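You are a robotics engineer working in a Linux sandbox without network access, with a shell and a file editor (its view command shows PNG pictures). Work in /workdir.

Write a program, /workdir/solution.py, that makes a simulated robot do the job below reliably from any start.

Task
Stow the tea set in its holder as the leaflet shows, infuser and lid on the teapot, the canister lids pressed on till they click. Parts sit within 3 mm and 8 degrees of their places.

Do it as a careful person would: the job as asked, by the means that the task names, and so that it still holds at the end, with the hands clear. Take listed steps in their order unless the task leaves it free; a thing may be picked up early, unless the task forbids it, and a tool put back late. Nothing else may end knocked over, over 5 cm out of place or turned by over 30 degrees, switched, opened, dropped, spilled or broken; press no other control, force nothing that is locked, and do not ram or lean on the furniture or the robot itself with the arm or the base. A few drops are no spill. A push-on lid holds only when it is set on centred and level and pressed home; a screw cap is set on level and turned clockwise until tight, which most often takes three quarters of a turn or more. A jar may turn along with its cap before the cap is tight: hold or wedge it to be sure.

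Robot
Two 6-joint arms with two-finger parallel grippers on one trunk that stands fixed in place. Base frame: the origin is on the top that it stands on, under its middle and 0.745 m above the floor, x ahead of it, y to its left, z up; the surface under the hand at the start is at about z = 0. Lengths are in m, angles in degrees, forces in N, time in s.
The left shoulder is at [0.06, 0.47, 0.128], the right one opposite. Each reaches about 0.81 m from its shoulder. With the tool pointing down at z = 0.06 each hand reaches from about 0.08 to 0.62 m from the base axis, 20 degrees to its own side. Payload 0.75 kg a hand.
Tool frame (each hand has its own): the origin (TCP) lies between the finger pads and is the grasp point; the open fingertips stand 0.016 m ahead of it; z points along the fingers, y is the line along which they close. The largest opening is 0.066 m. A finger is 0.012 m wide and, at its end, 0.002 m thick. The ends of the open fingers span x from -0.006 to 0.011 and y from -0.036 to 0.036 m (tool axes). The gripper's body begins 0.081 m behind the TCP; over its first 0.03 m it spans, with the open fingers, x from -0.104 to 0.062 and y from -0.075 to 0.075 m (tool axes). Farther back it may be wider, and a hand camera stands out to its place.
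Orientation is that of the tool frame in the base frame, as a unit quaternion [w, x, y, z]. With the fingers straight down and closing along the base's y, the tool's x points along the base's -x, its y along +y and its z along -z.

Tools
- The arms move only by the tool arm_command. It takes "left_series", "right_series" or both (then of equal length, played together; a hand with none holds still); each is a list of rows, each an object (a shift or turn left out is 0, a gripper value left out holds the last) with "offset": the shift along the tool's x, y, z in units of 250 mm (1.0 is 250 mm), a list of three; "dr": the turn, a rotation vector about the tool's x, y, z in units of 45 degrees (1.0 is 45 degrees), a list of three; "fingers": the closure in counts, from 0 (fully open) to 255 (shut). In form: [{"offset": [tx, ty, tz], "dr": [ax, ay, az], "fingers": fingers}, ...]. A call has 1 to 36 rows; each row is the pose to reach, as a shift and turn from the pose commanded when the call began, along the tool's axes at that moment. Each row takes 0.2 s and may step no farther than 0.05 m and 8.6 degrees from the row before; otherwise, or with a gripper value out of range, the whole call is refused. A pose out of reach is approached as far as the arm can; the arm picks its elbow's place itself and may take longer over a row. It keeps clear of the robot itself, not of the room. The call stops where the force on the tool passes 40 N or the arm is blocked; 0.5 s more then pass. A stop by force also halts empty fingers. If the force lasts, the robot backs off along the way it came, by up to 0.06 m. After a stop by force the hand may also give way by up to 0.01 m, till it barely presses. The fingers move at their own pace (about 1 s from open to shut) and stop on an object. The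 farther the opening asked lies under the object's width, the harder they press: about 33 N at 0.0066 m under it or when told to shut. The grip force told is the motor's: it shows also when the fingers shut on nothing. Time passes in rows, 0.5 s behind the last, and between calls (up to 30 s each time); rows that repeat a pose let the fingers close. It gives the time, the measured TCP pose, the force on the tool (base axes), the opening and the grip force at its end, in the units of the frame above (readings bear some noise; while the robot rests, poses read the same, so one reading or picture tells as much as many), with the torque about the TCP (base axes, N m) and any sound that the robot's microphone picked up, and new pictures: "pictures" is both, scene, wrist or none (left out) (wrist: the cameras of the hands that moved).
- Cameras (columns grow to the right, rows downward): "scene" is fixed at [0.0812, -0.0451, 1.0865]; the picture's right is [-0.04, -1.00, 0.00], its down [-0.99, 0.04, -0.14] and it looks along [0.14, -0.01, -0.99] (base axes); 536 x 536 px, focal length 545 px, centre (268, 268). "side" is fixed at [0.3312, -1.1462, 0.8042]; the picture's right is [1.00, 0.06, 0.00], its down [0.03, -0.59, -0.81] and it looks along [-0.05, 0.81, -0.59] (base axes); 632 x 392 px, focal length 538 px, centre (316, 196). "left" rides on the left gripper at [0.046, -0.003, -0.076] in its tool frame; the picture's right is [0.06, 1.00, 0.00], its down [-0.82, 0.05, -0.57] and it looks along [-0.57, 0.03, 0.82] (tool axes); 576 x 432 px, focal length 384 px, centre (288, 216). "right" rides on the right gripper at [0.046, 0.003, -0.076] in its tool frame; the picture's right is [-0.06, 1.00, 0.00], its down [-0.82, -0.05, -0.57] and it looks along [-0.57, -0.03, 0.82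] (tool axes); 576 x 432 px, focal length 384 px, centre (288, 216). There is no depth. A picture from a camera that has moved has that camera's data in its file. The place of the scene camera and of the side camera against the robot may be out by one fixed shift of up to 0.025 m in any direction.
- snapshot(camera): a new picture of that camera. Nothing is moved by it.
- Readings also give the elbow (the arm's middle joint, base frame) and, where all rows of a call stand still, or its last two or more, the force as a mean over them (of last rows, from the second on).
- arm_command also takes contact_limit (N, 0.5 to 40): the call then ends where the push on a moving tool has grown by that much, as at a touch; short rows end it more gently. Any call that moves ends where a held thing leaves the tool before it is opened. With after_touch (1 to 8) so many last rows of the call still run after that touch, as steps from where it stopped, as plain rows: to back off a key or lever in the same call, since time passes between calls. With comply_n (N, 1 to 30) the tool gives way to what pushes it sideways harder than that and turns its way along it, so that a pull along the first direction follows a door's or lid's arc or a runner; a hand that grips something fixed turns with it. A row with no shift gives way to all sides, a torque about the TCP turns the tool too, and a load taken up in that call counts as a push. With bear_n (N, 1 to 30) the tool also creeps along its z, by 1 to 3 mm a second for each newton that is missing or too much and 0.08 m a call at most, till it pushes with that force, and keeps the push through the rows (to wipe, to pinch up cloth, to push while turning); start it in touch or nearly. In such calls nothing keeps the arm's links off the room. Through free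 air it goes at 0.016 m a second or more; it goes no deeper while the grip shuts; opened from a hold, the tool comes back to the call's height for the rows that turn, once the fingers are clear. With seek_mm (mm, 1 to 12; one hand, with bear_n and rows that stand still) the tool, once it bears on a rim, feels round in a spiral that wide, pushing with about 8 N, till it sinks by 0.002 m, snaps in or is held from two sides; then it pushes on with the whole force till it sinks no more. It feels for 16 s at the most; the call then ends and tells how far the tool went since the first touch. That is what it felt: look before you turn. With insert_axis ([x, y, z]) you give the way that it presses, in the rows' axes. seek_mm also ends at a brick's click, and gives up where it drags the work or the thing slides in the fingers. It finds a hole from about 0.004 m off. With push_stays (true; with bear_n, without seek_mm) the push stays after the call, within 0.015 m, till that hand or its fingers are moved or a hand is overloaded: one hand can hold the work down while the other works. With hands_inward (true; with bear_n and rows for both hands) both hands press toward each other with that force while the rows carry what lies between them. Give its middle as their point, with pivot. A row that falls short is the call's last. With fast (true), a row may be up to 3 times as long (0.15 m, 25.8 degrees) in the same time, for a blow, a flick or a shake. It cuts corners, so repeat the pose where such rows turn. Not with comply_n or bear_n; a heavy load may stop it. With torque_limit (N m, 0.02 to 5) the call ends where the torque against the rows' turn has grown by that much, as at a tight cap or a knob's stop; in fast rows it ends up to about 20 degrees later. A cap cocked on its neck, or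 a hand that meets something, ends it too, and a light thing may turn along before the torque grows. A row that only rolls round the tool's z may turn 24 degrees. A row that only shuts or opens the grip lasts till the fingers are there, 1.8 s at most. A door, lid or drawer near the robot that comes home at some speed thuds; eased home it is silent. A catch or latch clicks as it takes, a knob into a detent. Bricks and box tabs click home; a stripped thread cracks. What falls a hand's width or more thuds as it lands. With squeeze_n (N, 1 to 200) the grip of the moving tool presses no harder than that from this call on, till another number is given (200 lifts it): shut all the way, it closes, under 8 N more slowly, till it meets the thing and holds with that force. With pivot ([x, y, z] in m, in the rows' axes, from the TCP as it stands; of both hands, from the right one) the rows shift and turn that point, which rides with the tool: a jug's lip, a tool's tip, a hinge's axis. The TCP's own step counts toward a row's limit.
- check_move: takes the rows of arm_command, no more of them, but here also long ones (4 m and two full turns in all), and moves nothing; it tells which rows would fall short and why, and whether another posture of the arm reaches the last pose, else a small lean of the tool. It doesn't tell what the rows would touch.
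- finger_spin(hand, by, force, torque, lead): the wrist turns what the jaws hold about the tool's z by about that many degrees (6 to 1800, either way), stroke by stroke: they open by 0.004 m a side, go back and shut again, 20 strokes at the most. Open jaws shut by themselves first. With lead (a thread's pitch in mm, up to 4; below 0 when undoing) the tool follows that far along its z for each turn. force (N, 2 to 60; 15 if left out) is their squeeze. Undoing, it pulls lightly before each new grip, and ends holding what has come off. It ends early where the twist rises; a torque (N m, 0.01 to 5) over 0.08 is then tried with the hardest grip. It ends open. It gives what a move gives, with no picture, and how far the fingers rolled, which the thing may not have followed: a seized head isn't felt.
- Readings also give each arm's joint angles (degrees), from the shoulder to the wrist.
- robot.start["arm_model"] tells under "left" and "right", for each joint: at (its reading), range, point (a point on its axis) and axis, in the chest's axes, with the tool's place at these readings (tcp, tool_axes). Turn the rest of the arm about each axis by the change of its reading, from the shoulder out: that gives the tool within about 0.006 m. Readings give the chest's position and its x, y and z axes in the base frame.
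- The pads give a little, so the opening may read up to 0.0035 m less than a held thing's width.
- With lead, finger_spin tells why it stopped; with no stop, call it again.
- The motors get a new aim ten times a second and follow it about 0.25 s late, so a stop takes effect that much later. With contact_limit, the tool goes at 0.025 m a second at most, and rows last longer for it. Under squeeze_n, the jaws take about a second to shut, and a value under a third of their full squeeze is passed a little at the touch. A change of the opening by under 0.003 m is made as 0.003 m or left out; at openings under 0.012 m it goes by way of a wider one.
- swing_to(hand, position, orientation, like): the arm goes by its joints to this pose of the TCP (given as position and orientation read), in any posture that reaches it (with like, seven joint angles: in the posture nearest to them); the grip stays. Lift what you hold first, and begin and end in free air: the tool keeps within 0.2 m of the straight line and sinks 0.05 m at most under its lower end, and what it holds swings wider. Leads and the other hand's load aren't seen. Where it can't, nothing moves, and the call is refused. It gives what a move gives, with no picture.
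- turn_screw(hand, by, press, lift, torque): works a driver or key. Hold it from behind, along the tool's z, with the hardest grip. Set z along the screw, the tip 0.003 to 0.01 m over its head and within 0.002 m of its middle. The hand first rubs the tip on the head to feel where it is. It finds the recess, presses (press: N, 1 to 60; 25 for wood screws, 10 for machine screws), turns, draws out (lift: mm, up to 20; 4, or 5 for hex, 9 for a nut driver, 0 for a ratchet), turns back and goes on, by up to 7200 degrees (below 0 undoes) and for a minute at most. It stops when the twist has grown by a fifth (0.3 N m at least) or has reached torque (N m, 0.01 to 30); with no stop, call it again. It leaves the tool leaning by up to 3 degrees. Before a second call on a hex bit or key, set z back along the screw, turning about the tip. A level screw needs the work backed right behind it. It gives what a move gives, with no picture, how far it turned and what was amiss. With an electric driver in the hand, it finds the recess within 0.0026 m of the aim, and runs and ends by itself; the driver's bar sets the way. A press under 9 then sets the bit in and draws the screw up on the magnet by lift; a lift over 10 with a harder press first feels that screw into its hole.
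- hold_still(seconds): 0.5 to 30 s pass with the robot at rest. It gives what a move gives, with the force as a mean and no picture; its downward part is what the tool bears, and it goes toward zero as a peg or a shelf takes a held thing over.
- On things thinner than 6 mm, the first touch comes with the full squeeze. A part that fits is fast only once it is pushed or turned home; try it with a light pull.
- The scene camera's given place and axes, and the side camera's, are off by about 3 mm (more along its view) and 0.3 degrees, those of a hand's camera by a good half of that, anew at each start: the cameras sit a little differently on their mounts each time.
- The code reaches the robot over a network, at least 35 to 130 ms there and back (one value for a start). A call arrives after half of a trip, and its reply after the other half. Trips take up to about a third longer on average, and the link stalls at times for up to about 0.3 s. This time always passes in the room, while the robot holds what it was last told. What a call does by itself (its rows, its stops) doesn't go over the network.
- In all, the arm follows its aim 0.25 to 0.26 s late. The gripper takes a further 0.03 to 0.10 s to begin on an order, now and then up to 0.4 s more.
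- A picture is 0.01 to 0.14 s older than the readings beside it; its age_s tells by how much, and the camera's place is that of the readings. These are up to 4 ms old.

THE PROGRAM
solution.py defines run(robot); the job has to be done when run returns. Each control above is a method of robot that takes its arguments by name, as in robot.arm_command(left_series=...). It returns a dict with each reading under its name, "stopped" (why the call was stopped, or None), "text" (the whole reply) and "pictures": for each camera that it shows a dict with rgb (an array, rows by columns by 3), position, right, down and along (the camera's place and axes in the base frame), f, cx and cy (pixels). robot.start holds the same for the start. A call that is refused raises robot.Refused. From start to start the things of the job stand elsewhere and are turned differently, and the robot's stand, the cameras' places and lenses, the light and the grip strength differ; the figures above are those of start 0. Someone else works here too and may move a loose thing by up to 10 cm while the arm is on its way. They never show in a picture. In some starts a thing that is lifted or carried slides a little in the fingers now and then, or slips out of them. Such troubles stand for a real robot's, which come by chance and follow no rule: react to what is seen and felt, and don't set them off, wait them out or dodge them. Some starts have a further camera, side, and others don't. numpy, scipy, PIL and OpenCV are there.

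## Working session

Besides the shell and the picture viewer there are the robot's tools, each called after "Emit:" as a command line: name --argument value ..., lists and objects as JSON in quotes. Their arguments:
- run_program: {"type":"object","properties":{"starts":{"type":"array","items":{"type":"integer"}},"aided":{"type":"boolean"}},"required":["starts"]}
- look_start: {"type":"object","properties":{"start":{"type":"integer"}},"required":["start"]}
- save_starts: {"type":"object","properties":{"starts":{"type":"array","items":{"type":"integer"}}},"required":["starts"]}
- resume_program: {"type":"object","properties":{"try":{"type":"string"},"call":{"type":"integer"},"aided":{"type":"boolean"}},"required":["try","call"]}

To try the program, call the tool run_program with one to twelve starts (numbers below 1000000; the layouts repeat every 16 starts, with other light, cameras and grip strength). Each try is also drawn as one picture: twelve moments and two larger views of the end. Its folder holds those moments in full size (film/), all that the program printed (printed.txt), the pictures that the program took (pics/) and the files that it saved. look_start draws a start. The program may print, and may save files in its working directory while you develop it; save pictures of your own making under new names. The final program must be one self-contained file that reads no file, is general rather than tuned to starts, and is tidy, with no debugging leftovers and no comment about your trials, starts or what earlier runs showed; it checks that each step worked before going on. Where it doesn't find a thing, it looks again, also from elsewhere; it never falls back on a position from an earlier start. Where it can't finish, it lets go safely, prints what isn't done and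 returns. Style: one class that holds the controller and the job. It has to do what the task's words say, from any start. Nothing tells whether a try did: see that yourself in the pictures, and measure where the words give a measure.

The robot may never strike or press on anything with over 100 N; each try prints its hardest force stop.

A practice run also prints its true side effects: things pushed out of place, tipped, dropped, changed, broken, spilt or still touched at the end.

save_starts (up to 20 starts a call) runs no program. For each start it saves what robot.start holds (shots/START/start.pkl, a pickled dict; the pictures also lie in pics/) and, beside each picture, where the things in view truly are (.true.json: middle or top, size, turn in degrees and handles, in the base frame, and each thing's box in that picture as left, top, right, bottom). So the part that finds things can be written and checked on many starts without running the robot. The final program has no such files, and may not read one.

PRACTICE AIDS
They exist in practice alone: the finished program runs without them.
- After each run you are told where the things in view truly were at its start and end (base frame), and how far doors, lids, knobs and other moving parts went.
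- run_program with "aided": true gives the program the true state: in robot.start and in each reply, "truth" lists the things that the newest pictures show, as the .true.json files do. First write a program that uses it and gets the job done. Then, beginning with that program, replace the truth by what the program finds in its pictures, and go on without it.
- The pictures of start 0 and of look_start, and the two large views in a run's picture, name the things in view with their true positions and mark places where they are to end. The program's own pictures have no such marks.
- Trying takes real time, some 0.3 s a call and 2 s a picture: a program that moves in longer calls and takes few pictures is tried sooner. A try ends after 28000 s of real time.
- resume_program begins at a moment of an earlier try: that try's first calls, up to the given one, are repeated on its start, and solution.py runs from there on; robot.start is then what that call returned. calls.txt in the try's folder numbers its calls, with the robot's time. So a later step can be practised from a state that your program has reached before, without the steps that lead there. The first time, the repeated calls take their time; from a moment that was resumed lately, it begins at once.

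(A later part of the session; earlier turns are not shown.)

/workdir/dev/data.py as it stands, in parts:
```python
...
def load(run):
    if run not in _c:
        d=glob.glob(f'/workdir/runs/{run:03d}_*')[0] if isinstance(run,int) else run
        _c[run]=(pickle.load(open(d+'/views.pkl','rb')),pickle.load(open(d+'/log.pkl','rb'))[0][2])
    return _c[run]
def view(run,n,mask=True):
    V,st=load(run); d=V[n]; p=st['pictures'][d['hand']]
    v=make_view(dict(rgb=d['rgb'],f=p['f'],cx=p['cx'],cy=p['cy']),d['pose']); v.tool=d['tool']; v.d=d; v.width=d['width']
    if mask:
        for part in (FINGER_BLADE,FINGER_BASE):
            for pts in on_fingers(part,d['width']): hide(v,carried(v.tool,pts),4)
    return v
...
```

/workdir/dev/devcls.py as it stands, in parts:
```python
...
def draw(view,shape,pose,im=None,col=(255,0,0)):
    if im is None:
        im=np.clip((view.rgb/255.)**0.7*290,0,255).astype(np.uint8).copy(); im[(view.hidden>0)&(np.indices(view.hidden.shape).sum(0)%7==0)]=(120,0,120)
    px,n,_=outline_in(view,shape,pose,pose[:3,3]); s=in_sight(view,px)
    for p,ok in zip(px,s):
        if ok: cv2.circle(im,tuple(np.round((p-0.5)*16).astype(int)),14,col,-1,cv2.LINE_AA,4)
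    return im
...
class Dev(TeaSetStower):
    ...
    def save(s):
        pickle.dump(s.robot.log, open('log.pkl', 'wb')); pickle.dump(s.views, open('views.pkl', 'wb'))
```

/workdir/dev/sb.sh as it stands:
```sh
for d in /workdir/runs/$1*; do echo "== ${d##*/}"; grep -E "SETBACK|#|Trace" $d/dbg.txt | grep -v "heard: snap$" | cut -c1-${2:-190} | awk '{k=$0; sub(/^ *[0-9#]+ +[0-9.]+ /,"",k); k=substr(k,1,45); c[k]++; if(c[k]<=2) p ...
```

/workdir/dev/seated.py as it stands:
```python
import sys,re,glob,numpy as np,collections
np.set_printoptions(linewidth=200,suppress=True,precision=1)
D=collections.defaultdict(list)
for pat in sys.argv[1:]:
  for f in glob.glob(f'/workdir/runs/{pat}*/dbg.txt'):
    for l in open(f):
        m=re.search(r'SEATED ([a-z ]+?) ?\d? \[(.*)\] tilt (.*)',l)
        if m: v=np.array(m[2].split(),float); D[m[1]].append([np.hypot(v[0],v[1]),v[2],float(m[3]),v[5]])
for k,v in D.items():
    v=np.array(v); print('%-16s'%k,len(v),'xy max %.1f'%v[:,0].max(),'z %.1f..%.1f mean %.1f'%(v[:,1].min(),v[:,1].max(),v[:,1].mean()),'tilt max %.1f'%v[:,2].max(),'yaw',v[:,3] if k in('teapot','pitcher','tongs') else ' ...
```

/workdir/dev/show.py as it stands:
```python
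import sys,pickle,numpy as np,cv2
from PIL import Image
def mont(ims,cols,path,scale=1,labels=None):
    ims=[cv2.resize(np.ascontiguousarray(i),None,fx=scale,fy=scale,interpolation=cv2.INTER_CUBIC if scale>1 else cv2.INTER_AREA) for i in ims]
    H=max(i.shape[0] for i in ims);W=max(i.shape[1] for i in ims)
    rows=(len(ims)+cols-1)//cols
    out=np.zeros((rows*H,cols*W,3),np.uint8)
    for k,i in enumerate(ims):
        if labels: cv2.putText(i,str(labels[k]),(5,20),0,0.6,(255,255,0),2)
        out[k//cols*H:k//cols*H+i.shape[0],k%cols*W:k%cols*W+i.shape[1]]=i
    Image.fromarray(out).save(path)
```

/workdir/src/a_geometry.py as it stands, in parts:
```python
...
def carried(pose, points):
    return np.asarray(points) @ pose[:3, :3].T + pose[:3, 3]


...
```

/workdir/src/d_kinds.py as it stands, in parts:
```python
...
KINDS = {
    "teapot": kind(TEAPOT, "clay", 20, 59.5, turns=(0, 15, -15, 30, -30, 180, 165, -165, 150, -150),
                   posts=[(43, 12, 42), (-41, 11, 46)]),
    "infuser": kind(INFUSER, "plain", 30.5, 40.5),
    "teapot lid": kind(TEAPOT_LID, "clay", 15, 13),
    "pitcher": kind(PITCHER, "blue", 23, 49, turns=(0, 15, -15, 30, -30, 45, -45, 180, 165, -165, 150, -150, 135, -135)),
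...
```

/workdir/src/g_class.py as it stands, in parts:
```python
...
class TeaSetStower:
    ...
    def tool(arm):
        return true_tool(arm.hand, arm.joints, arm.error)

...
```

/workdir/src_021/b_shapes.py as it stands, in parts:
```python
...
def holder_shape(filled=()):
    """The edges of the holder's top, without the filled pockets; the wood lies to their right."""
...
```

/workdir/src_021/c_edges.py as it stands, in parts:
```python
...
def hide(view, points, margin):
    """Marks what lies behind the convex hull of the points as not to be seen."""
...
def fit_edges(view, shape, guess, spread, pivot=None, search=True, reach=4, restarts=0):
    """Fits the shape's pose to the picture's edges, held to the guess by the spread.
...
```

Emit:
run_program --starts '[26,27,28,15,16,17,18,19]' --aided true

```text
start 26: the program ran to its end; ended at 817 s after 502 calls; force stops 0; side effects: none; picture: runs/022_start26/film.png
truly, at the start (base frame, m): tea set holder middle [0.347, 0.02, 0.015], turned -90.0 degrees; tasting cup middle [0.28, 0.398, 0.018], turned -83.0 degrees; aroma cup middle [0.121, 0.208, 0.025], turned -97.0 degrees; tasting cup middle [0.166, 0.047, 0.018], turned -129.0 degrees; aroma cup middle [0.322, 0.337, 0.025], turned 95.0 degrees; tasting cup middle [0.288, -0.505, 0.018], turned -135.0 degrees; aroma cup middle [0.393, -0.266, 0.025], turned 60.0 degrees; tasting cup middle [0.299, -0.273, 0.018], turned 98.0 degrees; aroma cup middle [0.19, -0.408, 0.025], turned -54.0 degrees; clay teapot middle [0.488, 0.371, 0.023], turned -47.0 degrees; tea infuser middle [0.215, 0.488, 0.019], turned 134.0 degrees; teapot lid middle [0.404, 0.259, 0.013], turned 46.0 degrees; tea pitcher middle [0.078, -0.335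, 0.03], turned 45.0 degrees; black tea canister middle [0.096, -0.125, 0.03], turned 91.0 degrees; gold tea canister middle [0.556, -0.293, 0.03], turned 144.0 degrees; pair of tea tongs middle [0.026, 0.211, 0.008], turned 65.0 degrees
truly, at the end (base frame, m): tea set holder middle [0.347, 0.02, 0.015], turned -90.0 degrees; tasting cup middle [0.299, 0.13, 0.034], turned -98.0 degrees; aroma cup middle [0.358, 0.056, 0.037], turned -36.0 degrees; tasting cup middle [0.298, 0.057, 0.034], turned -99.0 degrees; aroma cup middle [0.358, 0.13, 0.037], turned 110.0 degrees; tasting cup middle [0.298, -0.09, 0.034], turned -90.0 degrees; aroma cup middle [0.357, -0.018, 0.037], turned 45.0 degrees; tasting cup middle [0.299, -0.016, 0.034], turned 100.0 degrees; aroma cup middle [0.359, -0.09, 0.037], turned -84.0 degrees; clay teapot middle [0.422, 0.066, 0.035], turned -90.0 degrees; tea infuser middle [0.422, 0.07, 0.048], turned 89.0 degrees; teapot lid middle [0.423, 0.069, 0.073], turned 30.0 degrees; tea pitcher middle [0.424, -0.031, 0.042], turned -90.0 degrees; black tea canister middle [0.424, 0.149, 0.042], turned 122.0 degrees; gold tea canister middle [0.424, -0.11, 0.042], turned 174.0 degrees; pair of tea tongs middle [0.251, 0.02, 0.032], turned -89.0 degrees
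The tea set is stowed.

start 27: the program ran to its end; ended at 912 s after 559 calls; force stops 0; side effects: none; picture: runs/022_start27/film.png
truly, at the start (base frame, m): tea set holder middle [0.376, 0.125, 0.015], turned -91.0 degrees; tasting cup middle [0.213, 0.57, 0.018], turned -158.0 degrees; aroma cup middle [0.33, 0.414, 0.025], turned -30.0 degrees; tasting cup middle [0.105, 0.293, 0.018], turned -144.0 degrees; aroma cup middle [0.203, 0.373, 0.025], turned 134.0 degrees; tasting cup middle [0.413, -0.374, 0.018], turned -121.0 degrees; aroma cup middle [0.259, -0.28, 0.025], turned -99.0 degrees; tasting cup middle [0.376, -0.159, 0.018], turned 160.0 degrees; aroma cup middle [0.48, -0.188, 0.025], turned 150.0 degrees; clay teapot middle [0.481, 0.372, 0.023], turned 76.0 degrees; tea infuser middle [0.205, 0.472, 0.019], turned -35.0 degrees; teapot lid middle [0.317, 0.583, 0.013], turned -53.0 degrees; tea pitcher middle [0.108, -0.142, 0.03], turned 63.0 degrees; black tea canister middle [0.193, -0.06, 0.03], turned 24.0 degrees; gold tea canister middle [0.182, 0.112, 0.03], turned -1.0 degrees; pair of tea tongs middle [0.07, 0.151, 0.008], turned 68.0 degrees
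truly, at the end (base frame, m): tea set holder middle [0.376, 0.125, 0.015], turned -91.0 degrees; tasting cup middle [0.327, 0.237, 0.034], turned 141.0 degrees; aroma cup middle [0.388, 0.236, 0.037], turned -30.0 degrees; tasting cup middle [0.328, 0.163, 0.034], turned -100.0 degrees; aroma cup middle [0.388, 0.163, 0.037], turned 149.0 degrees; tasting cup middle [0.326, 0.017, 0.034], turned -91.0 degrees; aroma cup middle [0.385, 0.015, 0.037], turned -114.0 degrees; tasting cup middle [0.328, 0.09, 0.034], turned 160.0 degrees; aroma cup middle [0.386, 0.089, 0.037], turned 149.0 degrees; clay teapot middle [0.452, 0.169, 0.035], turned -91.0 degrees; tea infuser middle [0.452, 0.173, 0.048], turned -112.0 degrees; teapot lid middle [0.452, 0.173, 0.073], turned -114.0 degrees; tea pitcher middle [0.453, 0.074, 0.042], turned -91.0 degrees; black tea canister middle [0.454, 0.254, 0.042], turned 39.0 degrees; gold tea canister middle [0.451, -0.005, 0.042], turned -18.0 degrees; pair of tea tongs middle [0.281, 0.126, 0.032], turned -90.0 degrees
The tea set is stowed.

start 28: the program ran to its end; ended at 934 s after 564 calls; force stops 0; side effects: none; picture: runs/022_start28/film.png
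truly, at the start (base frame, m): tea set holder middle [0.348, 0.113, 0.015], turned -89.0 degrees; tasting cup middle [0.134, 0.582, 0.018], turned 14.0 degrees; aroma cup middle [0.228, 0.373, 0.025], turned -137.0 degrees; tasting cup middle [0.21, 0.529, 0.018], turned -179.0 degrees; aroma cup middle [0.09, 0.147, 0.025], turned -72.0 degrees; tasting cup middle [0.444, -0.144, 0.018], turned 0.0 degrees; aroma cup middle [0.189, -0.047, 0.025], turned 24.0 degrees; tasting cup middle [0.226, -0.122, 0.018], turned 120.0 degrees; aroma cup middle [0.101, -0.018, 0.025], turned 164.0 degrees; clay teapot middle [0.48, 0.522, 0.023], turned 45.0 degrees; tea infuser middle [0.412, 0.381, 0.019], turned 110.0 degrees; teapot lid middle [0.107, 0.229, 0.013], turned 7.0 degrees; tea pitcher middle [0.067, -0.122, 0.03], turned -163.0 degrees; black tea canister middle [0.103, -0.21, 0.03], turned -144.0 degrees; gold tea canister middle [0.254, -0.238, 0.03], turned -168.0 degrees; pair of tea tongs middle [0.186, 0.141, 0.008], turned -84.0 degrees
truly, at the end (base frame, m): tea set holder middle [0.349, 0.113, 0.015], turned -89.0 degrees; tasting cup middle [0.297, 0.223, 0.034], turned -135.0 degrees; aroma cup middle [0.357, 0.224, 0.037], turned -121.0 degrees; tasting cup middle [0.299, 0.149, 0.034], turned 137.0 degrees; aroma cup middle [0.358, 0.149, 0.037], turned 5.0 degrees; tasting cup middle [0.302, 0.001, 0.034], turned -14.0 degrees; aroma cup middle [0.362, 0.001, 0.037], turned 56.0 degrees; tasting cup middle [0.301, 0.074, 0.034], turned 106.0 degrees; aroma cup middle [0.361, 0.076, 0.037], turned -180.0 degrees; clay teapot middle [0.423, 0.159, 0.035], turned -89.0 degrees; tea infuser middle [0.423, 0.162, 0.048], turned 80.0 degrees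; teapot lid middle [0.422, 0.162, 0.073], turned 52.0 degrees; tea pitcher middle [0.426, 0.064, 0.042], turned -89.0 degrees; black tea canister middle [0.422, 0.244, 0.042], turned -128.0 degrees; gold tea canister middle [0.428, -0.015, 0.042], turned -166.0 degrees; pair of tea tongs middle [0.252, 0.11, 0.032], turned -88.0 degrees
The tea set is stowed.

start 15: the program ran to its end; ended at 1052 s after 685 calls; force stops 0; side effects: none; picture: runs/022_start15/film.png
truly, at the start (base frame, m): tea set holder middle [0.366, 0.124, 0.015], turned -91.0 degrees; tasting cup middle [0.313, 0.402, 0.018], turned 77.0 degrees; aroma cup middle [0.202, 0.565, 0.025], turned 90.0 degrees; tasting cup middle [0.078, 0.305, 0.018], turned 37.0 degrees; aroma cup middle [0.153, 0.312, 0.025], turned 56.0 degrees; tasting cup middle [0.287, -0.142, 0.018], turned 170.0 degrees; aroma cup middle [0.474, -0.19, 0.025], turned 133.0 degrees; tasting cup middle [0.072, 0.127, 0.018], turned -55.0 degrees; aroma cup middle [0.184, -0.092, 0.025], turned 114.0 degrees; clay teapot middle [0.341, 0.559, 0.023], turned -63.0 degrees; tea infuser middle [0.433, 0.335, 0.019], turned 152.0 degrees; teapot lid middle [0.46, 0.458, 0.013], turned -86.0 degrees; tea pitcher middle [0.286, -0.345, 0.03], turned -158.0 degrees; black tea canister middle [0.139, -0.284, 0.03], turned 28.0 degrees; gold tea canister middle [0.458, -0.311, 0.03], turned -3.0 degrees; pair of tea tongs middle [0.158, 0.149, 0.008], turned 76.0 degrees
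truly, at the end (base frame, m): tea set holder middle [0.366, 0.124, 0.015], turned -91.0 degrees; tasting cup middle [0.319, 0.236, 0.034], turned 61.0 degrees; aroma cup middle [0.379, 0.235, 0.037], turned 45.0 degrees; tasting cup middle [0.318, 0.162, 0.034], turned 81.0 degrees; aroma cup middle [0.377, 0.159, 0.037], turned 100.0 degrees; tasting cup middle [0.315, 0.014, 0.034], turned 139.0 degrees; aroma cup middle [0.374, 0.012, 0.037], turned 132.0 degrees; tasting cup middle [0.318, 0.089, 0.034], turned -26.0 degrees; aroma cup middle [0.377, 0.086, 0.037], turned 144.0 degrees; clay teapot middle [0.444, 0.168, 0.035], turned -91.0 degrees; tea infuser middle [0.445, 0.171, 0.048], turned 134.0 degrees; teapot lid middle [0.445, 0.172, 0.073], turned -117.0 degrees; tea pitcher middle [0.441, 0.074, 0.042], turned -91.0 degrees; black tea canister middle [0.445, 0.252, 0.042], turned 57.0 degrees; gold tea canister middle [0.44, -0.007, 0.042], turned 27.0 degrees; pair of tea tongs middle [0.27, 0.127, 0.032], turned -91.0 degrees
The tea set is stowed.

start 16: the program ran to its end; ended at 988 s after 614 calls; force stops 0; side effects: none; picture: runs/022_start16/film.png
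truly, at the start (base frame, m): tea set holder middle [0.347, 0.02, 0.015], turned -90.0 degrees; tasting cup middle [0.003, 0.323, 0.018], turned 171.0 degrees; aroma cup middle [0.091, 0.307, 0.025], turned 47.0 degrees; tasting cup middle [0.203, 0.278, 0.018], turned 6.0 degrees; aroma cup middle [0.181, 0.074, 0.025], turned 17.0 degrees; tasting cup middle [0.226, -0.249, 0.018], turned -35.0 degrees; aroma cup middle [0.541, -0.303, 0.025], turned 108.0 degrees; tasting cup middle [0.223, -0.441, 0.018], turned -53.0 degrees; aroma cup middle [0.401, -0.303, 0.025], turned 118.0 degrees; clay teapot middle [0.445, 0.279, 0.023], turned -162.0 degrees; tea infuser middle [0.238, 0.357, 0.019], turned 108.0 degrees; teapot lid middle [0.16, 0.152, 0.013], turned -84.0 degrees; tea pitcher middle [0.365, -0.233, 0.03], turned 17.0 degrees; black tea canister middle [0.425, -0.406, 0.03], turned -47.0 degrees; gold tea canister middle [0.132, -0.187, 0.03], turned -1.0 degrees; pair of tea tongs middle [0.311, 0.314, 0.008], turned -101.0 degrees
truly, at the end (base frame, m): tea set holder middle [0.347, 0.02, 0.015], turned -90.0 degrees; tasting cup middle [0.298, 0.132, 0.034], turned -83.0 degrees; aroma cup middle [0.359, 0.13, 0.037], turned 19.0 degrees; tasting cup middle [0.298, 0.056, 0.034], turned 37.0 degrees; aroma cup middle [0.357, 0.057, 0.037], turned 77.0 degrees; tasting cup middle [0.298, -0.016, 0.034], turned -50.0 degrees; aroma cup middle [0.357, -0.016, 0.037], turned 107.0 degrees; tasting cup middle [0.298, -0.091, 0.034], turned -42.0 degrees; aroma cup middle [0.357, -0.09, 0.037], turned 102.0 degrees; clay teapot middle [0.425, 0.064, 0.035], turned -90.0 degrees; tea infuser middle [0.425, 0.066, 0.048], turned 92.0 degrees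; teapot lid middle [0.425, 0.067, 0.073], turned -54.0 degrees; tea pitcher middle [0.424, -0.031, 0.042], turned -90.0 degrees; black tea canister middle [0.423, 0.149, 0.042], turned 28.0 degrees; gold tea canister middle [0.423, -0.11, 0.042], turned -31.0 degrees; pair of tea tongs middle [0.252, 0.017, 0.035], turned -90.0 degrees
The tea set is stowed.

start 17: the program ran to its end; ended at 3146 s after 1683 calls; force stops 0; side effects: none; picture: runs/022_start17/film.png
truly, at the start (base frame, m): tea set holder middle [0.368, -0.017, 0.015], turned -93.0 degrees; tasting cup middle [0.047, 0.312, 0.018], turned 102.0 degrees; aroma cup middle [0.271, 0.514, 0.025], turned -118.0 degrees; tasting cup middle [0.312, 0.314, 0.018], turned -155.0 degrees; aroma cup middle [0.433, 0.436, 0.025], turned -19.0 degrees; tasting cup middle [0.266, -0.288, 0.018], turned -2.0 degrees; aroma cup middle [0.326, -0.38, 0.025], turned -59.0 degrees; tasting cup middle [0.335, -0.483, 0.018], turned 4.0 degrees; aroma cup middle [0.242, -0.225, 0.025], turned 89.0 degrees; clay teapot middle [0.426, 0.281, 0.023], turned -7.0 degrees; tea infuser middle [0.188, 0.254, 0.019], turned 23.0 degrees; teapot lid middle [0.108, 0.074, 0.013], turned 115.0 degrees; tea pitcher middle [0.15, -0.279, 0.03], turned 34.0 degrees; black tea canister middle [0.347, -0.275, 0.03], turned 8.0 degrees; gold tea canister middle [0.044, -0.286, 0.03], turned -121.0 degrees; pair of tea tongs middle [0.155, -0.062, 0.008], turned 83.0 degrees
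truly, at the end (base frame, m): tea set holder middle [0.368, -0.017, 0.015], turned -93.0 degrees; tasting cup middle [0.323, 0.023, 0.034], turned 173.0 degrees; aroma cup middle [0.386, 0.093, 0.037], turned -151.0 degrees; tasting cup middle [0.326, 0.097, 0.034], turned -158.0 degrees; aroma cup middle [0.382, 0.02, 0.037], turned -37.0 degrees; tasting cup middle [0.317, -0.049, 0.034], turned -19.0 degrees; aroma cup middle [0.373, -0.127, 0.037], turned -78.0 degrees; tasting cup middle [0.312, -0.123, 0.034], turned 30.0 degrees; aroma cup middle [0.378, -0.055, 0.037], turned 39.0 degrees; clay teapot middle [0.446, 0.023, 0.035], turned -94.0 degrees; tea infuser middle [0.447, 0.025, 0.048], turned 33.0 degrees; teapot lid middle [0.448, 0.025, 0.073], turned 156.0 degrees; tea pitcher middle [0.442, -0.073, 0.042], turned -95.0 degrees; black tea canister middle [0.452, 0.108, 0.042], turned -28.0 degrees; gold tea canister middle [0.437, -0.151, 0.042], turned 176.0 degrees; pair of tea tongs middle [0.257, -0.035, 0.038], turned -117.0 degrees
Gave up a step: the tongs is nowhere to be seen.
Gave up a step: the tongs is nowhere to be seen.
Gave up a step: the tongs is nowhere to be seen.
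Not done: tongs.

start 18: the program ran to its end; ended at 4651 s after 2409 calls; force stops 0; side effects: none; picture: runs/022_start18/film.png
truly, at the start (base frame, m): tea set holder middle [0.356, -0.001, 0.015], turned -89.0 degrees; tasting cup middle [0.146, 0.321, 0.018], turned -18.0 degrees; aroma cup middle [0.186, -0.063, 0.025], turned 170.0 degrees; tasting cup middle [0.113, -0.069, 0.018], turned -164.0 degrees; aroma cup middle [0.246, 0.402, 0.025], turned -147.0 degrees; tasting cup middle [0.032, -0.275, 0.018], turned 145.0 degrees; aroma cup middle [-0.013, -0.087, 0.025], turned -66.0 degrees; tasting cup middle [0.527, -0.327, 0.018], turned -51.0 degrees; aroma cup middle [0.236, -0.509, 0.025], turned 15.0 degrees; clay teapot middle [0.558, 0.293, 0.023], turned -5.0 degrees; tea infuser middle [0.19, 0.519, 0.019], turned -94.0 degrees; teapot lid middle [0.456, 0.231, 0.013], turned -123.0 degrees; tea pitcher middle [0.428, -0.229, 0.03], turned -94.0 degrees; black tea canister middle [0.414, -0.34, 0.03], turned 132.0 degrees; gold tea canister middle [0.27, -0.215, 0.03], turned -160.0 degrees; pair of tea tongs middle [0.056, 0.116, 0.008], turned -27.0 degrees
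truly, at the end (base frame, m): tea set holder middle [0.356, -0.001, 0.015], turned -89.0 degrees; tasting cup middle [0.267, 0.227, 0.023], turned -31.0 degrees; aroma cup middle [0.367, 0.036, 0.037], turned -144.0 degrees; tasting cup middle [0.305, 0.109, 0.034], turned -70.0 degrees; aroma cup middle [0.366, 0.109, 0.037], turned -149.0 degrees; tasting cup middle [0.306, 0.036, 0.034], turned 100.0 degrees; aroma cup middle [0.368, -0.036, 0.037], turned 177.0 degrees; tasting cup middle [0.308, -0.039, 0.034], turned -21.0 degrees; aroma cup middle [0.368, -0.112, 0.037], turned 46.0 degrees; clay teapot middle [0.433, 0.043, 0.035], turned -90.0 degrees; tea infuser middle [0.434, 0.046, 0.048], turned 104.0 degrees; teapot lid middle [0.435, 0.046, 0.073], turned -138.0 degrees; tea pitcher middle [0.433, -0.052, 0.042], turned -89.0 degrees; black tea canister middle [0.431, 0.129, 0.042], turned -152.0 degrees; gold tea canister middle [0.433, -0.13, 0.042], turned -161.0 degrees; pair of tea tongs middle [0.259, -0.001, 0.032], turned -89.0 degrees
Gave up a step: the tasting cup is nowhere to be seen.
Gave up a step: the tasting cup is nowhere to be seen.
Gave up a step: the tasting cup is nowhere to be seen.
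Not done: tasting cup 3.

start 19: the program ran to its end; ended at 1175 s after 690 calls; force stops 0; side effects: none; picture: runs/022_start19/film.png
truly, at the start (base frame, m): tea set holder middle [0.366, 0.047, 0.015], turned -86.0 degrees; tasting cup middle [0.085, 0.162, 0.018], turned -155.0 degrees; aroma cup middle [0.178, 0.361, 0.025], turned 100.0 degrees; tasting cup middle [0.078, -0.102, 0.018], turned -115.0 degrees; aroma cup middle [0.289, 0.259, 0.025], turned 65.0 degrees; tasting cup middle [0.315, -0.304, 0.018], turned -145.0 degrees; aroma cup middle [0.254, -0.19, 0.025], turned -14.0 degrees; tasting cup middle [0.466, -0.177, 0.018], turned 116.0 degrees; aroma cup middle [0.254, -0.374, 0.025], turned 107.0 degrees; clay teapot middle [0.343, 0.337, 0.023], turned -12.0 degrees; tea infuser middle [0.448, 0.316, 0.019], turned -117.0 degrees; teapot lid middle [0.247, 0.438, 0.013], turned -124.0 degrees; tea pitcher middle [0.472, -0.27, 0.03], turned 107.0 degrees; black tea canister middle [0.242, -0.454, 0.03], turned -14.0 degrees; gold tea canister middle [0.329, -0.211, 0.03], turned -84.0 degrees; pair of tea tongs middle [-0.001, 0.216, 0.008], turned 114.0 degrees
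truly, at the end (base frame, m): tea set holder middle [0.367, 0.047, 0.015], turned -86.0 degrees; tasting cup middle [0.311, 0.154, 0.034], turned -91.0 degrees; aroma cup middle [0.369, 0.159, 0.037], turned 43.0 degrees; tasting cup middle [0.314, 0.081, 0.034], turned -141.0 degrees; aroma cup middle [0.375, 0.084, 0.037], turned 84.0 degrees; tasting cup middle [0.326, -0.068, 0.034], turned -141.0 degrees; aroma cup middle [0.382, 0.01, 0.037], turned -40.0 degrees; tasting cup middle [0.319, 0.006, 0.034], turned 89.0 degrees; aroma cup middle [0.386, -0.064, 0.037], turned 96.0 degrees; clay teapot middle [0.44, 0.096, 0.035], turned -86.0 degrees; tea infuser middle [0.441, 0.099, 0.048], turned -129.0 degrees; teapot lid middle [0.442, 0.099, 0.073], turned -151.0 degrees; tea pitcher middle [0.446, 0.001, 0.042], turned -87.0 degrees; black tea canister middle [0.433, 0.181, 0.042], turned 80.0 degrees; gold tea canister middle [0.452, -0.077, 0.042], turned -81.0 degrees; pair of tea tongs middle [0.271, 0.04, 0.032], turned -86.0 degrees
Gave up a step: no hand can take the tongs to its place.
Gave up a step: no hand can take the tongs to its place.
Gave up a step: no hand can take the tongs to its place.
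Not done: tongs.
```

```bash
cd /workdir; bash dev/sb.sh 022 170; python dev/seated.py 022
```

```text
== 022_start15
  60  108.2 SETBACK the teapot is not where it was
 508  788.2 SETBACK the tongs does not sit right
 554  851.5 SETBACK the tongs does not go into its place
== 022_start16
 152  264.1 SETBACK the pitcher is not where it was
== 022_start17
 221  410.3 SETBACK the right arm cannot reach that far
 274  497.7 SETBACK the left arm cannot reach that far
 285  515.3 SETBACK the black canister is not where it was
   # 610 arm_command stopped in row 7 (right hand): the held thing left the tool; the commanded pose is now the measured one
 610 1018.1 SETBACK the right arm was stopped: stopped in row 7 (right hand): the held thing left the tool; the commanded pose is now the measured one
 703 1199.1 SETBACK the tongs is not where it was
 759 1297.5 SETBACK the tongs does not sit right
1037 1870.2 SETBACK the tongs is nowhere to be seen
1342 2482.2 SETBACK the tongs is nowhere to be seen
== 022_start18
 156  306.9 SETBACK the teapot lid is not where it was
   # 525 arm_command stopped in row 13 (left hand): the held thing left the tool; the commanded pose is now the measured one
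 525  904.5 SETBACK the left arm was stopped: stopped in row 13 (left hand): the held thing left the tool; the commanded pose is now the measured one
1724 3290.9 SETBACK the tasting cup is nowhere to be seen
2080 3977.9 SETBACK the tasting cup is nowhere to be seen
== 022_start19
 525  837.7 SETBACK the tongs does not go into its place
 558  888.5 SETBACK the tongs does not sit right
 559  889.8 SETBACK no hand can take the tongs to its place
 560  895.0 SETBACK no hand can take the tongs to its place
== 022_start26
 122  229.0 SETBACK the teapot lid is not where it was
== 022_start27
== 022_start28
 162  300.3 SETBACK the right arm finds no clear way
teapot           8 xy max 1.9 z 0.3..1.1 mean 0.8 tilt max 0.8 yaw [ 0.1 -0.1  0.1  0.1 -0.4 -0.7  0.  -1. ]
infuser          8 xy max 2.1 z -0.1..1.1 mean 0.6 tilt max 1.0 yaw 
teapot lid       25 xy max 1.6 z -0.7..2.4 mean 0.5 tilt max 2.2 yaw 
pitcher          25 xy max 3.1 z -2.2..0.9 mean -0.1 tilt max 3.0 yaw [-1.5 -1.4 -1.7 -1.6  0.6  0.7  1.   0.7  0.3  0.2  0.3  0.7 -0.5 -0.4  0.5  0.7 -1.1 -1.3 -1.4 -1.7 -1.6 -0.1 -0.1 -0.1 -0.3]
black canister   8 xy max 1.3 z -0.9..0.3 mean -0.1 tilt max 2.1 yaw 
gold canister    8 xy max 1.4 z -0.1..1.0 mean 0.4 tilt max 2.0 yaw 
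black lid        24 xy max 1.2 z 0.1..1.1 mean 0.6 tilt max 1.6 yaw 
gold lid         25 xy max 1.9 z -1.0..1.7 mean 0.7 tilt max 1.2 yaw 
aroma cup        97 xy max 3.2 z -0.8..1.0 mean 0.4 tilt max 3.0 yaw 
tasting cup      92 xy max 1.9 z 0.1..1.4 mean 0.6 tilt max 1.8 yaw 
tongs            19 xy max 3.4 z -1.0..3.6 mean 0.4 tilt max 2.9 yaw [ 0.2  0.2  0.2  0.2  0.3  0.2 -0.1 -0.1  1.1  0.1  0.1  0.3  0.3  0.5 -0.3  0.5  0.7  0.1  0.1]
```

```bash
cd /workdir; for s in 15 16 19; do echo "=== $s"; sed -n '/PLAN tongs/,$p' runs/022_start$s/dbg.txt | grep -E "PLAN|gripped|lowered|SEATED tongs|SETBACK|holder|steer" | awk '/SEATED tongs/{n++} n<3' | grep -v "holder sup" | cut -c1-150 | head -42; done
```

```text
=== 15
 469  730.0 ===== PLAN tongs [158.21 147.68  -0.15] left effort 10.7 lean 10  cpu 52
 475  744.8 steer [-2.97  1.26 -0.59]
 476  746.0 steer [-2.8  -0.85 -1.06]
 479  749.9 gripped tongs w 18.5 [ 1.33  0.5   1.89  0.32  0.13 -0.36]
 483  761.3 holder None
 486  763.5 holder None
 487  763.5 steer [ 0.83 -0.85 13.51  0.68 -1.1  13.59]
 488  765.0 steer [ 1.67 -0.66 13.99  1.39 -1.12 14.2 ]
 489  766.0 steer [ 2.48  0.52 13.77  2.29  0.21 14.1 ]
 490  766.9 steer [ 2.    0.2  14.08  2.33  0.76 14.28]
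 491  767.9 steer [ 2.6  -0.47 14.28  2.53 -0.58 14.6 ]
 492  770.7 lowered to 1.0 [-0.02 -1.01  4.39  0.18 -0.62  0.04] F [-2.1, 2.4, 8.6] w 18.5
 493  772.4 lowered to -2.0 [ 0.68 -1.04  4.08  0.17 -0.99 -0.1 ] F [-2.3, 5.1, 15.8] w 18.5
 495  773.6 holder None
 498  775.3 steer [ 0.12  1.55 12.32  0.46  2.11 12.7 ]
 499  776.5 steer [ 1.06  1.05 11.65  0.98  0.93 12.54]
 500  777.5 steer [ 1.59  1.11 11.43  1.52  1.   12.44]
 501  778.5 steer [ 2.46 -0.09 11.03  2.58  0.13 12.68]
 502  780.6 lowered to 1.0 [-2.01 -0.38  2.77 -0.67 -0.79  0.28] F [-0.7, 3.4, 9.0] w 18.5
 503  781.8 lowered to -2.0 [ 1.08 -0.72  2.24 -0.7  -1.16  0.29] F [-2.8, 5.1, 10.7] w 18.5
 508  788.2 SEATED tongs [ 2.66 -1.   -0.89  0.17 -2.54  1.1 ] tilt 2.5
 508  788.2 SETBACK the tongs does not sit right
 509  789.6 ===== PLAN tongs [268.85 122.11  23.11] right effort 16.2 lean 18  cpu 60
 515  806.4 steer [ 1.08 -1.35 -0.22]
 516  807.6 steer [1.45 0.81 0.03]
 519  811.5 gripped tongs w 18.0 [-0.69 -0.13 -0.2  -0.05  0.05  0.01]
 524  816.6 steer [-0.91 -1.6  15.81 -0.92 -1.59 16.18]
 525  817.8 steer [-1.08  0.21 17.69 -0.99 -0.01 18.19]
 526  820.6 lowered to 1.0 [ 0.88  1.33  5.1  -0.19 -0.27  0.13] F [1.2, -0.2, 8.6] w 17.7
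 527  822.4 lowered to -2.0 [ 1.86  1.29  5.4  -0.26 -0.75  0.19] F [-0.5, -2.9, 11.3] w 17.7
 531  824.9 steer [-1.03  0.49  5.23 -1.1   0.69  6.52]
 532  826.1 steer [-1.57 -0.46  4.75 -1.77  0.06  5.9 ]
 533  827.1 steer [-1.55 -1.14  4.9  -1.77 -0.58  5.91]
 534  828.2 steer [-1.93 -0.26  5.42 -1.86 -0.42  6.06]
 535  830.4 lowered to 1.0 [ 0.6   0.07  5.85 -1.07 -0.36  0.19] F [-1.2, 0.6, 4.1] w 17.7
 536  832.1 lowered to -2.0 [ 1.81  0.25  4.44 -0.96 -0.77  0.11] F [0.3, -0.4, 8.5] w 17.7
 540  834.7 steer [ 0.59 -0.6   9.23  0.32  0.04 10.  ]
 541  835.9 steer [-0.04  0.01  8.95  0.02 -0.12  9.49]
 542  838.0 lowered to 1.0 [ 1.41  0.13  6.63  0.14 -0.21  0.1 ] F [-0.7, 0.1, 5.4] w 17.7
 543  839.8 lowered to -2.0 [ 2.92  0.48  5.58  0.24 -0.99  0.08] F [-1.0, -1.7, 10.0] w 17.7
 547  842.4 steer [-2.27  1.14  7.87 -2.43  1.52  8.66]
 548  843.6 steer [-3.03  0.5   7.23 -2.79 -0.03  8.28]
=== 16
 497  799.2 ===== PLAN tongs [314.05 313.46  -0.39] left effort 10.4 lean 18  cpu 54
 503  812.7 steer [ 1.43 -0.18 -0.37]
 506  817.1 gripped tongs w 9.7 [-0.25 -0.67  0.78  0.13  0.11  0.22]
 509  824.2 holder None
 512  826.5 steer [-0.38 -1.77 12.84 -0.47 -1.94 12.93]
 513  827.7 steer [-1.23 -0.55 11.4  -1.42 -0.9  10.99]
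 514  828.7 steer [-1.85  0.11 10.49 -1.81  0.2   9.82]
 515  830.9 lowered to 1.0 [ 2.    1.36  5.43  0.54 -0.08  0.18] F [-0.1, 1.8, 7.5] w 9.8
 516  832.6 lowered to -2.0 [ 2.91  0.58  6.1   0.21 -0.93  0.05] F [-0.5, 4.8, 14.6] w 9.7
 520  835.2 steer [ 0.45 -2.24 10.79  0.15 -2.8  10.58]
 521  836.4 steer [-0.11  1.82  9.91  0.14  2.28  8.89]
 522  837.4 steer [ 0.03 -0.22  9.86  0.17  0.05  9.49]
 523  839.6 lowered to 1.0 [-0.7  -0.29  2.8   0.    0.09  0.07] F [1.0, -0.2, 0.9] w 9.7
 524  840.8 lowered to -2.0 [-0.16 -0.39 -0.89 -0.13  0.16  0.06] F [-0.2, 0.1, 3.2] w 9.7
 529  846.7 SEATED tongs [-2.03 -0.81 -0.63 -0.28 -1.11  0.28] tilt 1.1
 531  850.5 holder None
 535  856.2 SEATED tongs [-3.32 -0.79  0.61 -0.06 -0.68  0.21] tilt 0.7
 537  859.6 holder None
 546  878.1 holder None
 548  880.3 holder None
 556  893.0 ===== PLAN tongs [252.34  23.48  24.61] left effort 17.9 lean 18  cpu 63
 562  908.4 steer [-0.1 -0.6  0.3]
 565  912.7 gripped tongs w 9.1 [-0.53  0.31  0.89  0.16  0.12  0.06]
 568  915.9 holder None
 571  918.2 steer [ 2.25 -3.36 13.19  1.99 -3.74 10.52]
 572  919.6 steer [ 1.63  1.86 12.38  1.64  1.97  9.61]
 573  920.6 steer [ 0.6   0.88 12.33  0.31  0.43  9.82]
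 574  921.5 steer [ 0.15  0.6  11.61 -0.12  0.21  8.83]
 575  922.5 steer [-0.54  0.43 10.81 -0.41  0.74  7.91]
 576  923.5 steer [-0.76  0.45 10.61 -0.51  0.97  7.7 ]
 577  924.5 steer [-0.65 -0.11 10.04 -0.41  0.38  7.39]
 578  926.6 lowered to 1.0 [ 1.35 -0.01  2.22  0.1   1.62  0.12] F [-0.5, 0.5, 1.9] w 9.1
 579  927.8 lowered to -2.0 [ 2.19 -0.03  1.74 -0.05  1.32  0.05] F [0.0, 1.5, 8.0] w 9.1
=== 19
 473  765.1 ===== PLAN tongs [ -5.79 217.35  -0.17] left effort 12.6 lean 10  cpu 50
 480  784.3 steer [ 0.45 -0.56  0.05]
 483  788.7 gripped tongs w 9.8 [-0.63  0.66  0.58 -0.37 -0.08 -0.04]
 486  796.6 holder None
 489  798.9 holder None
 490  798.9 steer [-0.7  -0.63 15.38 -0.8  -0.82 13.86]
 491  800.3 steer [-1.02 -0.01 15.28 -1.01  0.03 13.76]
 492  803.1 lowered to 1.0 [1.21 0.34 4.54 0.34 0.62 0.08] F [-2.1, 1.7, 8.0] w 9.8
 493  805.0 lowered to -2.0 [ 2.01 -0.09  4.84  0.1   0.19  0.07] F [-3.2, 4.7, 13.6] w 9.8
 497  807.6 holder None
 498  807.6 steer [ 0.49 -1.05 11.6   0.6  -0.81 12.24]
 499  809.0 steer [-0.29 -0.12 10.56 -0.33 -0.2  10.69]
 500  811.2 lowered to 1.0 [ 1.12  0.01  3.42 -0.23 -0.27 -0.23] F [-0.3, 0.0, 3.5] w 9.8
 501  812.4 lowered to -2.0 [ 1.52 -0.11  3.28 -0.27 -0.52 -0.23] F [-0.7, 4.8, 14.8] w 9.8
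 505  815.6 steer [-0.47 -3.13 10.76 -0.39 -2.95 10.68]
 506  816.8 steer [-0.7  -1.35 10.49 -0.85 -1.66 10.07]
 507  817.7 steer [-0.83  0.44 10.61 -0.64  0.84 10.06]
 508  818.7 steer [-1.05  0.6  10.64 -0.81  1.11  9.81]
 509  819.6 steer [-1.14  0.18  9.69 -1.47 -0.47  9.38]
 510  821.8 lowered to 1.0 [ 1.09 -0.19  4.83  0.65 -0.58 -0.21] F [-1.2, 2.7, 7.7] w 9.8
 511  823.5 lowered to -2.0 [ 1.93 -0.21  4.84  0.46 -0.86  0.03] F [-2.9, 4.6, 13.5] w 9.8
 515  826.1 holder None
 516  826.1 steer [-0.53 -0.07 12.34 -0.15  0.7  12.23]
 517  827.6 steer [ 0.58 -0.26 11.82  0.41 -0.61 11.97]
 518  828.6 steer [ 1.44  1.05 11.47  1.57  1.31 11.11]
 519  829.5 steer [ 1.75 -0.37 11.63  1.5  -0.87 11.64]
 520  830.5 steer [ 1.97  0.83 11.25  2.1   1.08 11.14]
 521  831.5 steer [ 2.31 -0.82 11.39  2.12 -1.19 11.8 ]
 522  832.4 steer [ 2.18  0.59 11.15  2.26  0.74 11.05]
 523  834.6 lowered to 1.0 [ 2.76  0.16 10.13 -0.27 -0.91  0.01] F [-0.5, 2.1, 11.7] w 9.6
 524  836.5 lowered to -2.0 [ 4.73  0.25 10.35 -0.49 -2.4   0.37] F [-2.3, 5.1, 20.2] w 9.8
 525  837.7 SETBACK the tongs does not go into its place
 536  854.1 ===== PLAN tongs [250.36 312.73  -0.22] left effort 13.2 lean 25  cpu 57
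 541  863.2 steer [ 0.43  0.36 -0.56]
 544  868.0 gripped tongs w 9.6 [ 1.3   0.18  2.01  0.21 -0.08  0.04]
 547  874.6 holder None
 550  876.9 steer [-0.66  1.86 14.2  -0.56  2.16 15.34]
 551  878.1 steer [-0.75  0.02 14.7  -0.65  0.3  15.69]
 552  880.9 lowered to 1.0 [ 0.64 -0.75  2.93 -0.56 -0.82 -0.1 ] F [-0.9, 1.3, 4.7] w 9.6
 553  882.0 lowered to -2.0 [ 0.64 -0.75  2.83 -0.56 -0.82 -0.1 ] F [0.4, -0.7, 12.0] w 9.6
 558  888.5 SEATED tongs [ 1.16 -0.02  3.61 -0.53 -1.31 -0.31] tilt 1.4
 558  888.5 SETBACK the tongs does not sit right
```

```bash
cd /workdir; cat > dev/t30.py <<'E'
from data import *
from PIL import Image
ims=[]
for d,n in (('15',483),('16',509),('16',512),('19',486),('19',547),('15',524)):
    d='/workdir/runs/022_start'+d; V,st=load(d); n=max(k for k in V if k<=n); v=view(d,n); x=v.d
    for k,p,pl in x['things']:
        if k=='tongs': p=v.tool@x['grip']
        hide(v,carried(p,KINDS[k].shape.hull),5)
    sh=holder_shape([pl for k,p,pl in x['things'] if pl])
    fit=fit_edges(v,sh,x['holder'],(2,2,1.2,.25,.25,.35),v.tool[:3,3],reach=5); print(d[-7:],n,fit.support,fit.seen)
    im=draw(v,sh,fit.pose,scale=1.0,gamma=0.8); ims.append(im)
Image.fromarray(np.vstack([np.hstack(ims[i:i+3]) for i in range(0,len(ims),3)])).save('/workdir/v/a.png')
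E
cd dev; python t30.py
```

```text
start15 483 0.4673794667674296 29
start16 509 0.5584643324227424 18
start16 512 0.7751584964323252 33
start19 486 0.6429159899725737 19
start19 547 0.0 0
start15 524 0.6730494189767362 24
```

View /workdir/v/a.png

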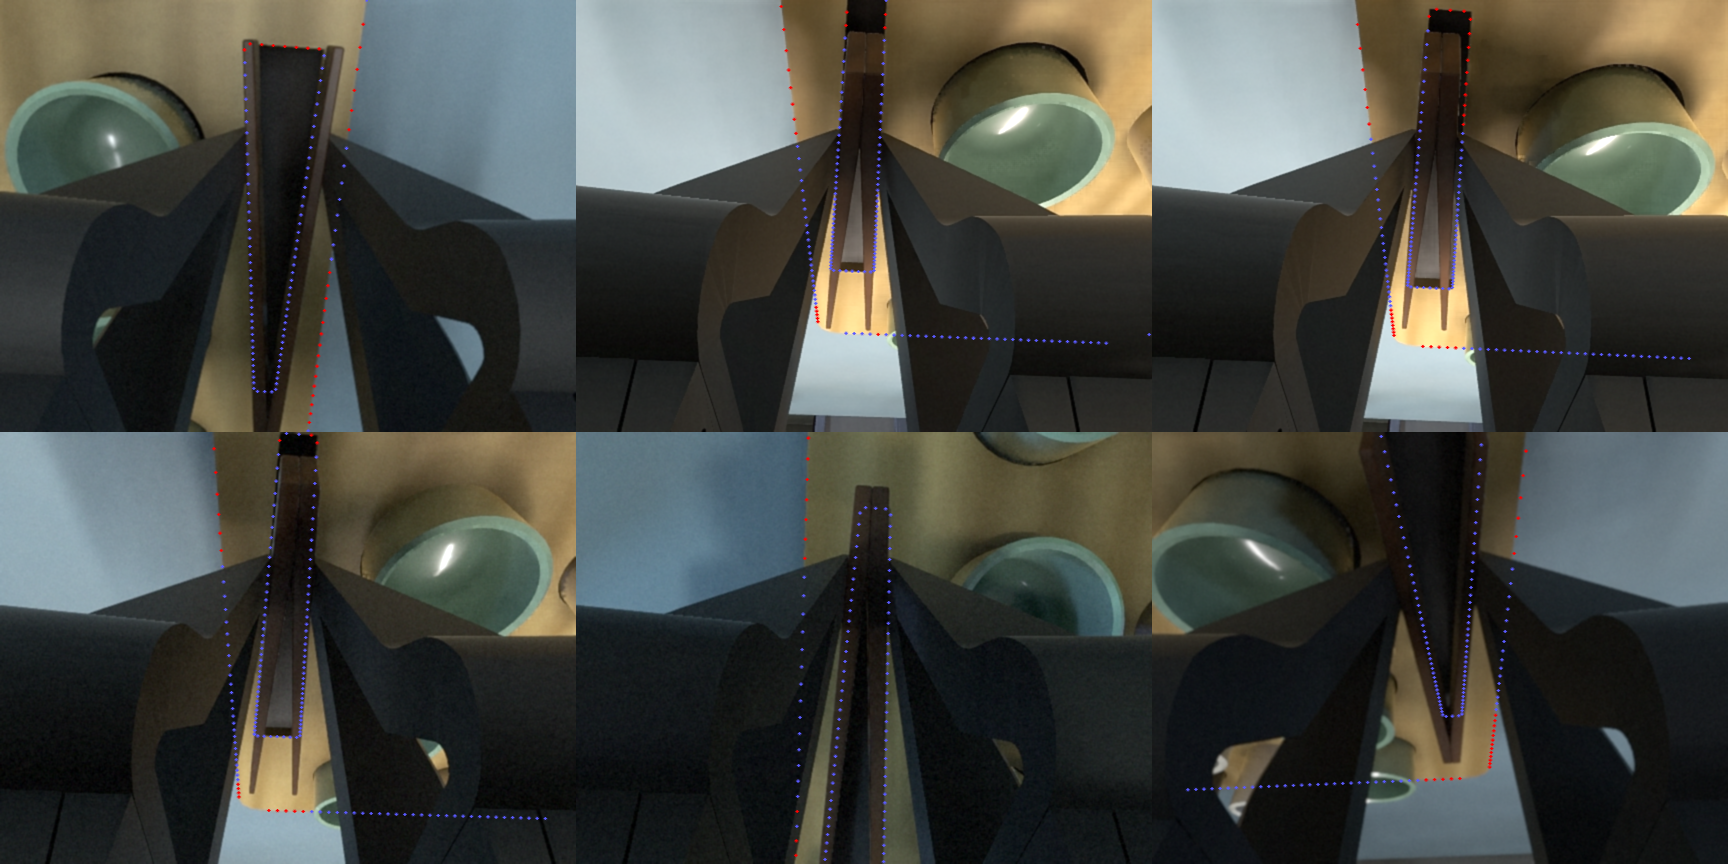

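```bash
cd /workdir; f=runs/022_start17/dbg.txt; grep -E "^ (20[0-9]|21[0-9]|22[01]) " $f | cut -c1-150 | tail -12; echo; grep -E "^ (26[0-9]|27[0-4]) " $f | cut -c1-150 | tail -12; echo; grep -E "^ (60[0-9]|61[0-4]) " $f | cut -c1-150 | tail -8;  python - <<'E'
import pickle,numpy as np
np.set_printoptions(precision=3,suppress=True,linewidth=200)
for s,ns,nm,h in((17,range(607,613),'tongs','right'),(18,range(522,528),'tasting','left')):
    L=pickle.load(open(f'/workdir/runs/022_start{s}/log.pkl','rb'))
    for n in ns:
        name,kw,r=L[n]
        print(s,n,name,len(kw.get(h+'_series',[])),r.get('time'),r.get(h+'_position'),r.get(h+'_grip_width'),r.get('heard'),[(t['centre'],t['yaw'],t['tilt']) for t in r.get('truth',[]) if nm in t['name'] and (nm=='tongs' or abs(t['centre'][2]-0.034)>0.001)])
E
```

```text
 214  397.8 thing sup 0.33 n 125 [-6.7  -2.87  5.37  0.3   3.95  0.18] tilt 30.1
 214  397.8 thing sup 0.58 n 70 [ 1.36 -0.1  -5.83 -6.46 -8.55 -0.48] tilt 20.4
 214  397.8 thing sup 0.28 n 132 [-2.94 -0.08  1.34 -0.96  4.95  0.06] tilt 43.3
 214  397.8 thing sup 0.39 n 64 [-4.44  3.44 -2.59 -3.96 -2.94  4.65] tilt 39.1
 214  397.8 holder sup 0.89 n 50 [ 0.08  0.39  0.33 -0.1  -0.05 -0.07]
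 216  400.7 thing sup 0.70 n 88 [-0.51 -0.22  1.31  1.4   1.22 -1.15] tilt 2.6
 216  400.7 holder sup 0.81 n 57 [ 0.23  0.54 -0.05  0.02  0.02  0.07]
 216  400.7 steer [ 0.7   1.7  28.72]
 217  402.1 steer [ 0.82 -0.42 28.98]
 218  404.9 lowered to 13.0 [ 0.37 -0.98 12.46 -0.82 -2.45 -1.37] F [-0.9, -0.4, -0.7] w 46.1
 219  406.9 lowered to -2.0 [-0.33 -0.76  0.56 -0.75 -2.36 -1.06] F [-0.3, 0.1, 3.6] w 46.1
 221  410.3 SETBACK the right arm cannot reach that far

 274  497.7 thing sup 0.51 n 69 [ 0.15 -4.03 -0.29 -3.14 -1.26  0.  ] tilt 3.4
 274  497.7 thing sup 0.51 n 71 [-0.66 -4.6  -1.84 -4.78  0.89 -0.  ] tilt 4.9
 274  497.7 thing sup 0.41 n 69 [ 0.2  -3.82 -1.69 -3.39 -0.85  0.  ] tilt 7.1
 274  497.7 thing sup 0.53 n 74 [-4.14  1.12 -2.52 -0.15  4.53  0.  ] tilt 12.1
 274  497.7 thing sup 0.38 n 74 [ 1.14  1.14 -0.47  1.32 -4.12  0.  ] tilt 22.5
 274  497.7 thing sup 0.66 n 67 [  1.5    2.86 -15.56  -1.02  -0.62   0.  ] tilt 20.9
 274  497.7 thing sup 0.34 n 74 [-3.71 -0.86  1.14 -0.69  0.24  0.  ] tilt 31.2
 274  497.7 thing sup 0.64 n 69 [  1.94   3.79 -10.48  -0.4   -1.26   0.  ] tilt 32.1
 274  497.7 thing sup 0.35 n 74 [-3.4  -2.41 -6.32 -0.18 -2.59  0.  ] tilt 45.5
 274  497.7 thing sup 0.47 n 85 [  2.74   5.68 -10.68   4.    -1.92  -0.  ] tilt 40.7
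 274  497.7 holder sup 0.78 n 81 [-0.14  0.16  0.35 -0.02  0.02  0.  ]
 274  497.7 SETBACK the left arm cannot reach that far

 600  999.7 thing sup 0.87 n 125 [ 0.02 -0.11  0.15 -0.03 -0.18 -0.  ] tilt 0.2
 600  999.7 SEATED tasting cup 3 [-0.68  1.06  0.4  -0.01 -0.27 29.7 ] tilt 0.3
 600  999.7 ===== PLAN tongs [153.66 -60.97  -0.57] right effort 12.8 lean 10  cpu 78
 602 1005.5 thing sup 0.86 n 148 [-0.07 -0.16 -0.12 -0.01  0.05  0.34] tilt 0.1
 605 1009.2 thing sup 0.86 n 148 [ 0.35  0.37 -0.11 -0.01  0.09 -0.26] tilt 0.2
 605 1009.2 steer [ 0.85  0.59 -0.37]
 608 1013.6 gripped tongs w 9.7 [ 1.1  -0.48 -0.09 -0.22 -0.13  0.43]
 610 1018.1 SETBACK the right arm was stopped: stopped in row 7 (right hand): the held thing left the tool; the commanded pose is now the measured one
17 607 arm_command 3 1012.4 [0.154, -0.1056, 0.0248] 0.031 None [([0.155, -0.062, 0.008], 83.0, 0)]
17 608 arm_command 1 1013.6 [0.154, -0.1058, 0.0247] 0.0097 None [([0.155, -0.062, 0.008], 83.0, 0)]
17 609 arm_command 6 1015.5 [0.1548, -0.105, 0.0482] 0.0097 None [([0.156, -0.061, 0.032], 83.0, 0)]
17 610 arm_command 36 1018.1 [0.1576, -0.0998, 0.0889] 0.0 None [([0.141, -0.072, 0.008], 94.0, 90)]
17 611 swing_to 0 1018.9 [0.1573, -0.1001, 0.0862] 0.0 None [([0.141, -0.072, 0.008], 94.0, 90)]
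17 612 arm_command 1 1019.8 [0.1573, -0.1002, 0.086] 0.0 None [([0.141, -0.072, 0.008], 94.0, 90)]
18 522 arm_command 3 897.6 [0.1428, 0.3153, 0.0384] 0.0659 None [([0.146, 0.321, 0.018], -18.0, 0), ([0.113, -0.069, 0.018], -164.0, 0), ([0.032, -0.275, 0.018], 145.0, 0), ([0.527, -0.327, 0.018], -51.0, 0)]
18 523 arm_command 1 899.4 [0.143, 0.3148, 0.0382] 0.0464 None [([0.146, 0.321, 0.018], -18.0, 0), ([0.113, -0.069, 0.018], -164.0, 0), ([0.032, -0.275, 0.018], 145.0, 0), ([0.527, -0.327, 0.018], -51.0, 0)]
18 524 arm_command 6 901.1 [0.1427, 0.3147, 0.0645] 0.0464 None [([0.146, 0.321, 0.044], -18.0, 1), ([0.113, -0.069, 0.018], -164.0, 0), ([0.032, -0.275, 0.018], 145.0, 0), ([0.527, -0.327, 0.018], -51.0, 0)]
18 525 arm_command 15 904.5 [0.283, 0.1374, 0.0848] 0.0 None [([0.267, 0.227, 0.023], -31.0, 86), ([0.113, -0.069, 0.018], -164.0, 0), ([0.032, -0.275, 0.018], 145.0, 0), ([0.527, -0.327, 0.018], -51.0, 0)]
18 526 swing_to 0 905.3 [0.2831, 0.1376, 0.0825] 0.0 None [([0.267, 0.227, 0.023], -31.0, 86), ([0.113, -0.069, 0.018], -164.0, 0), ([0.032, -0.275, 0.018], 145.0, 0), ([0.527, -0.327, 0.018], -51.0, 0)]
18 527 arm_command 1 906.0 [0.283, 0.1377, 0.0822] 0.0 None [([0.267, 0.227, 0.023], -31.0, 86), ([0.113, -0.069, 0.018], -164.0, 0), ([0.032, -0.275, 0.018], 145.0, 0), ([0.527, -0.327, 0.018], -51.0, 0)]
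```

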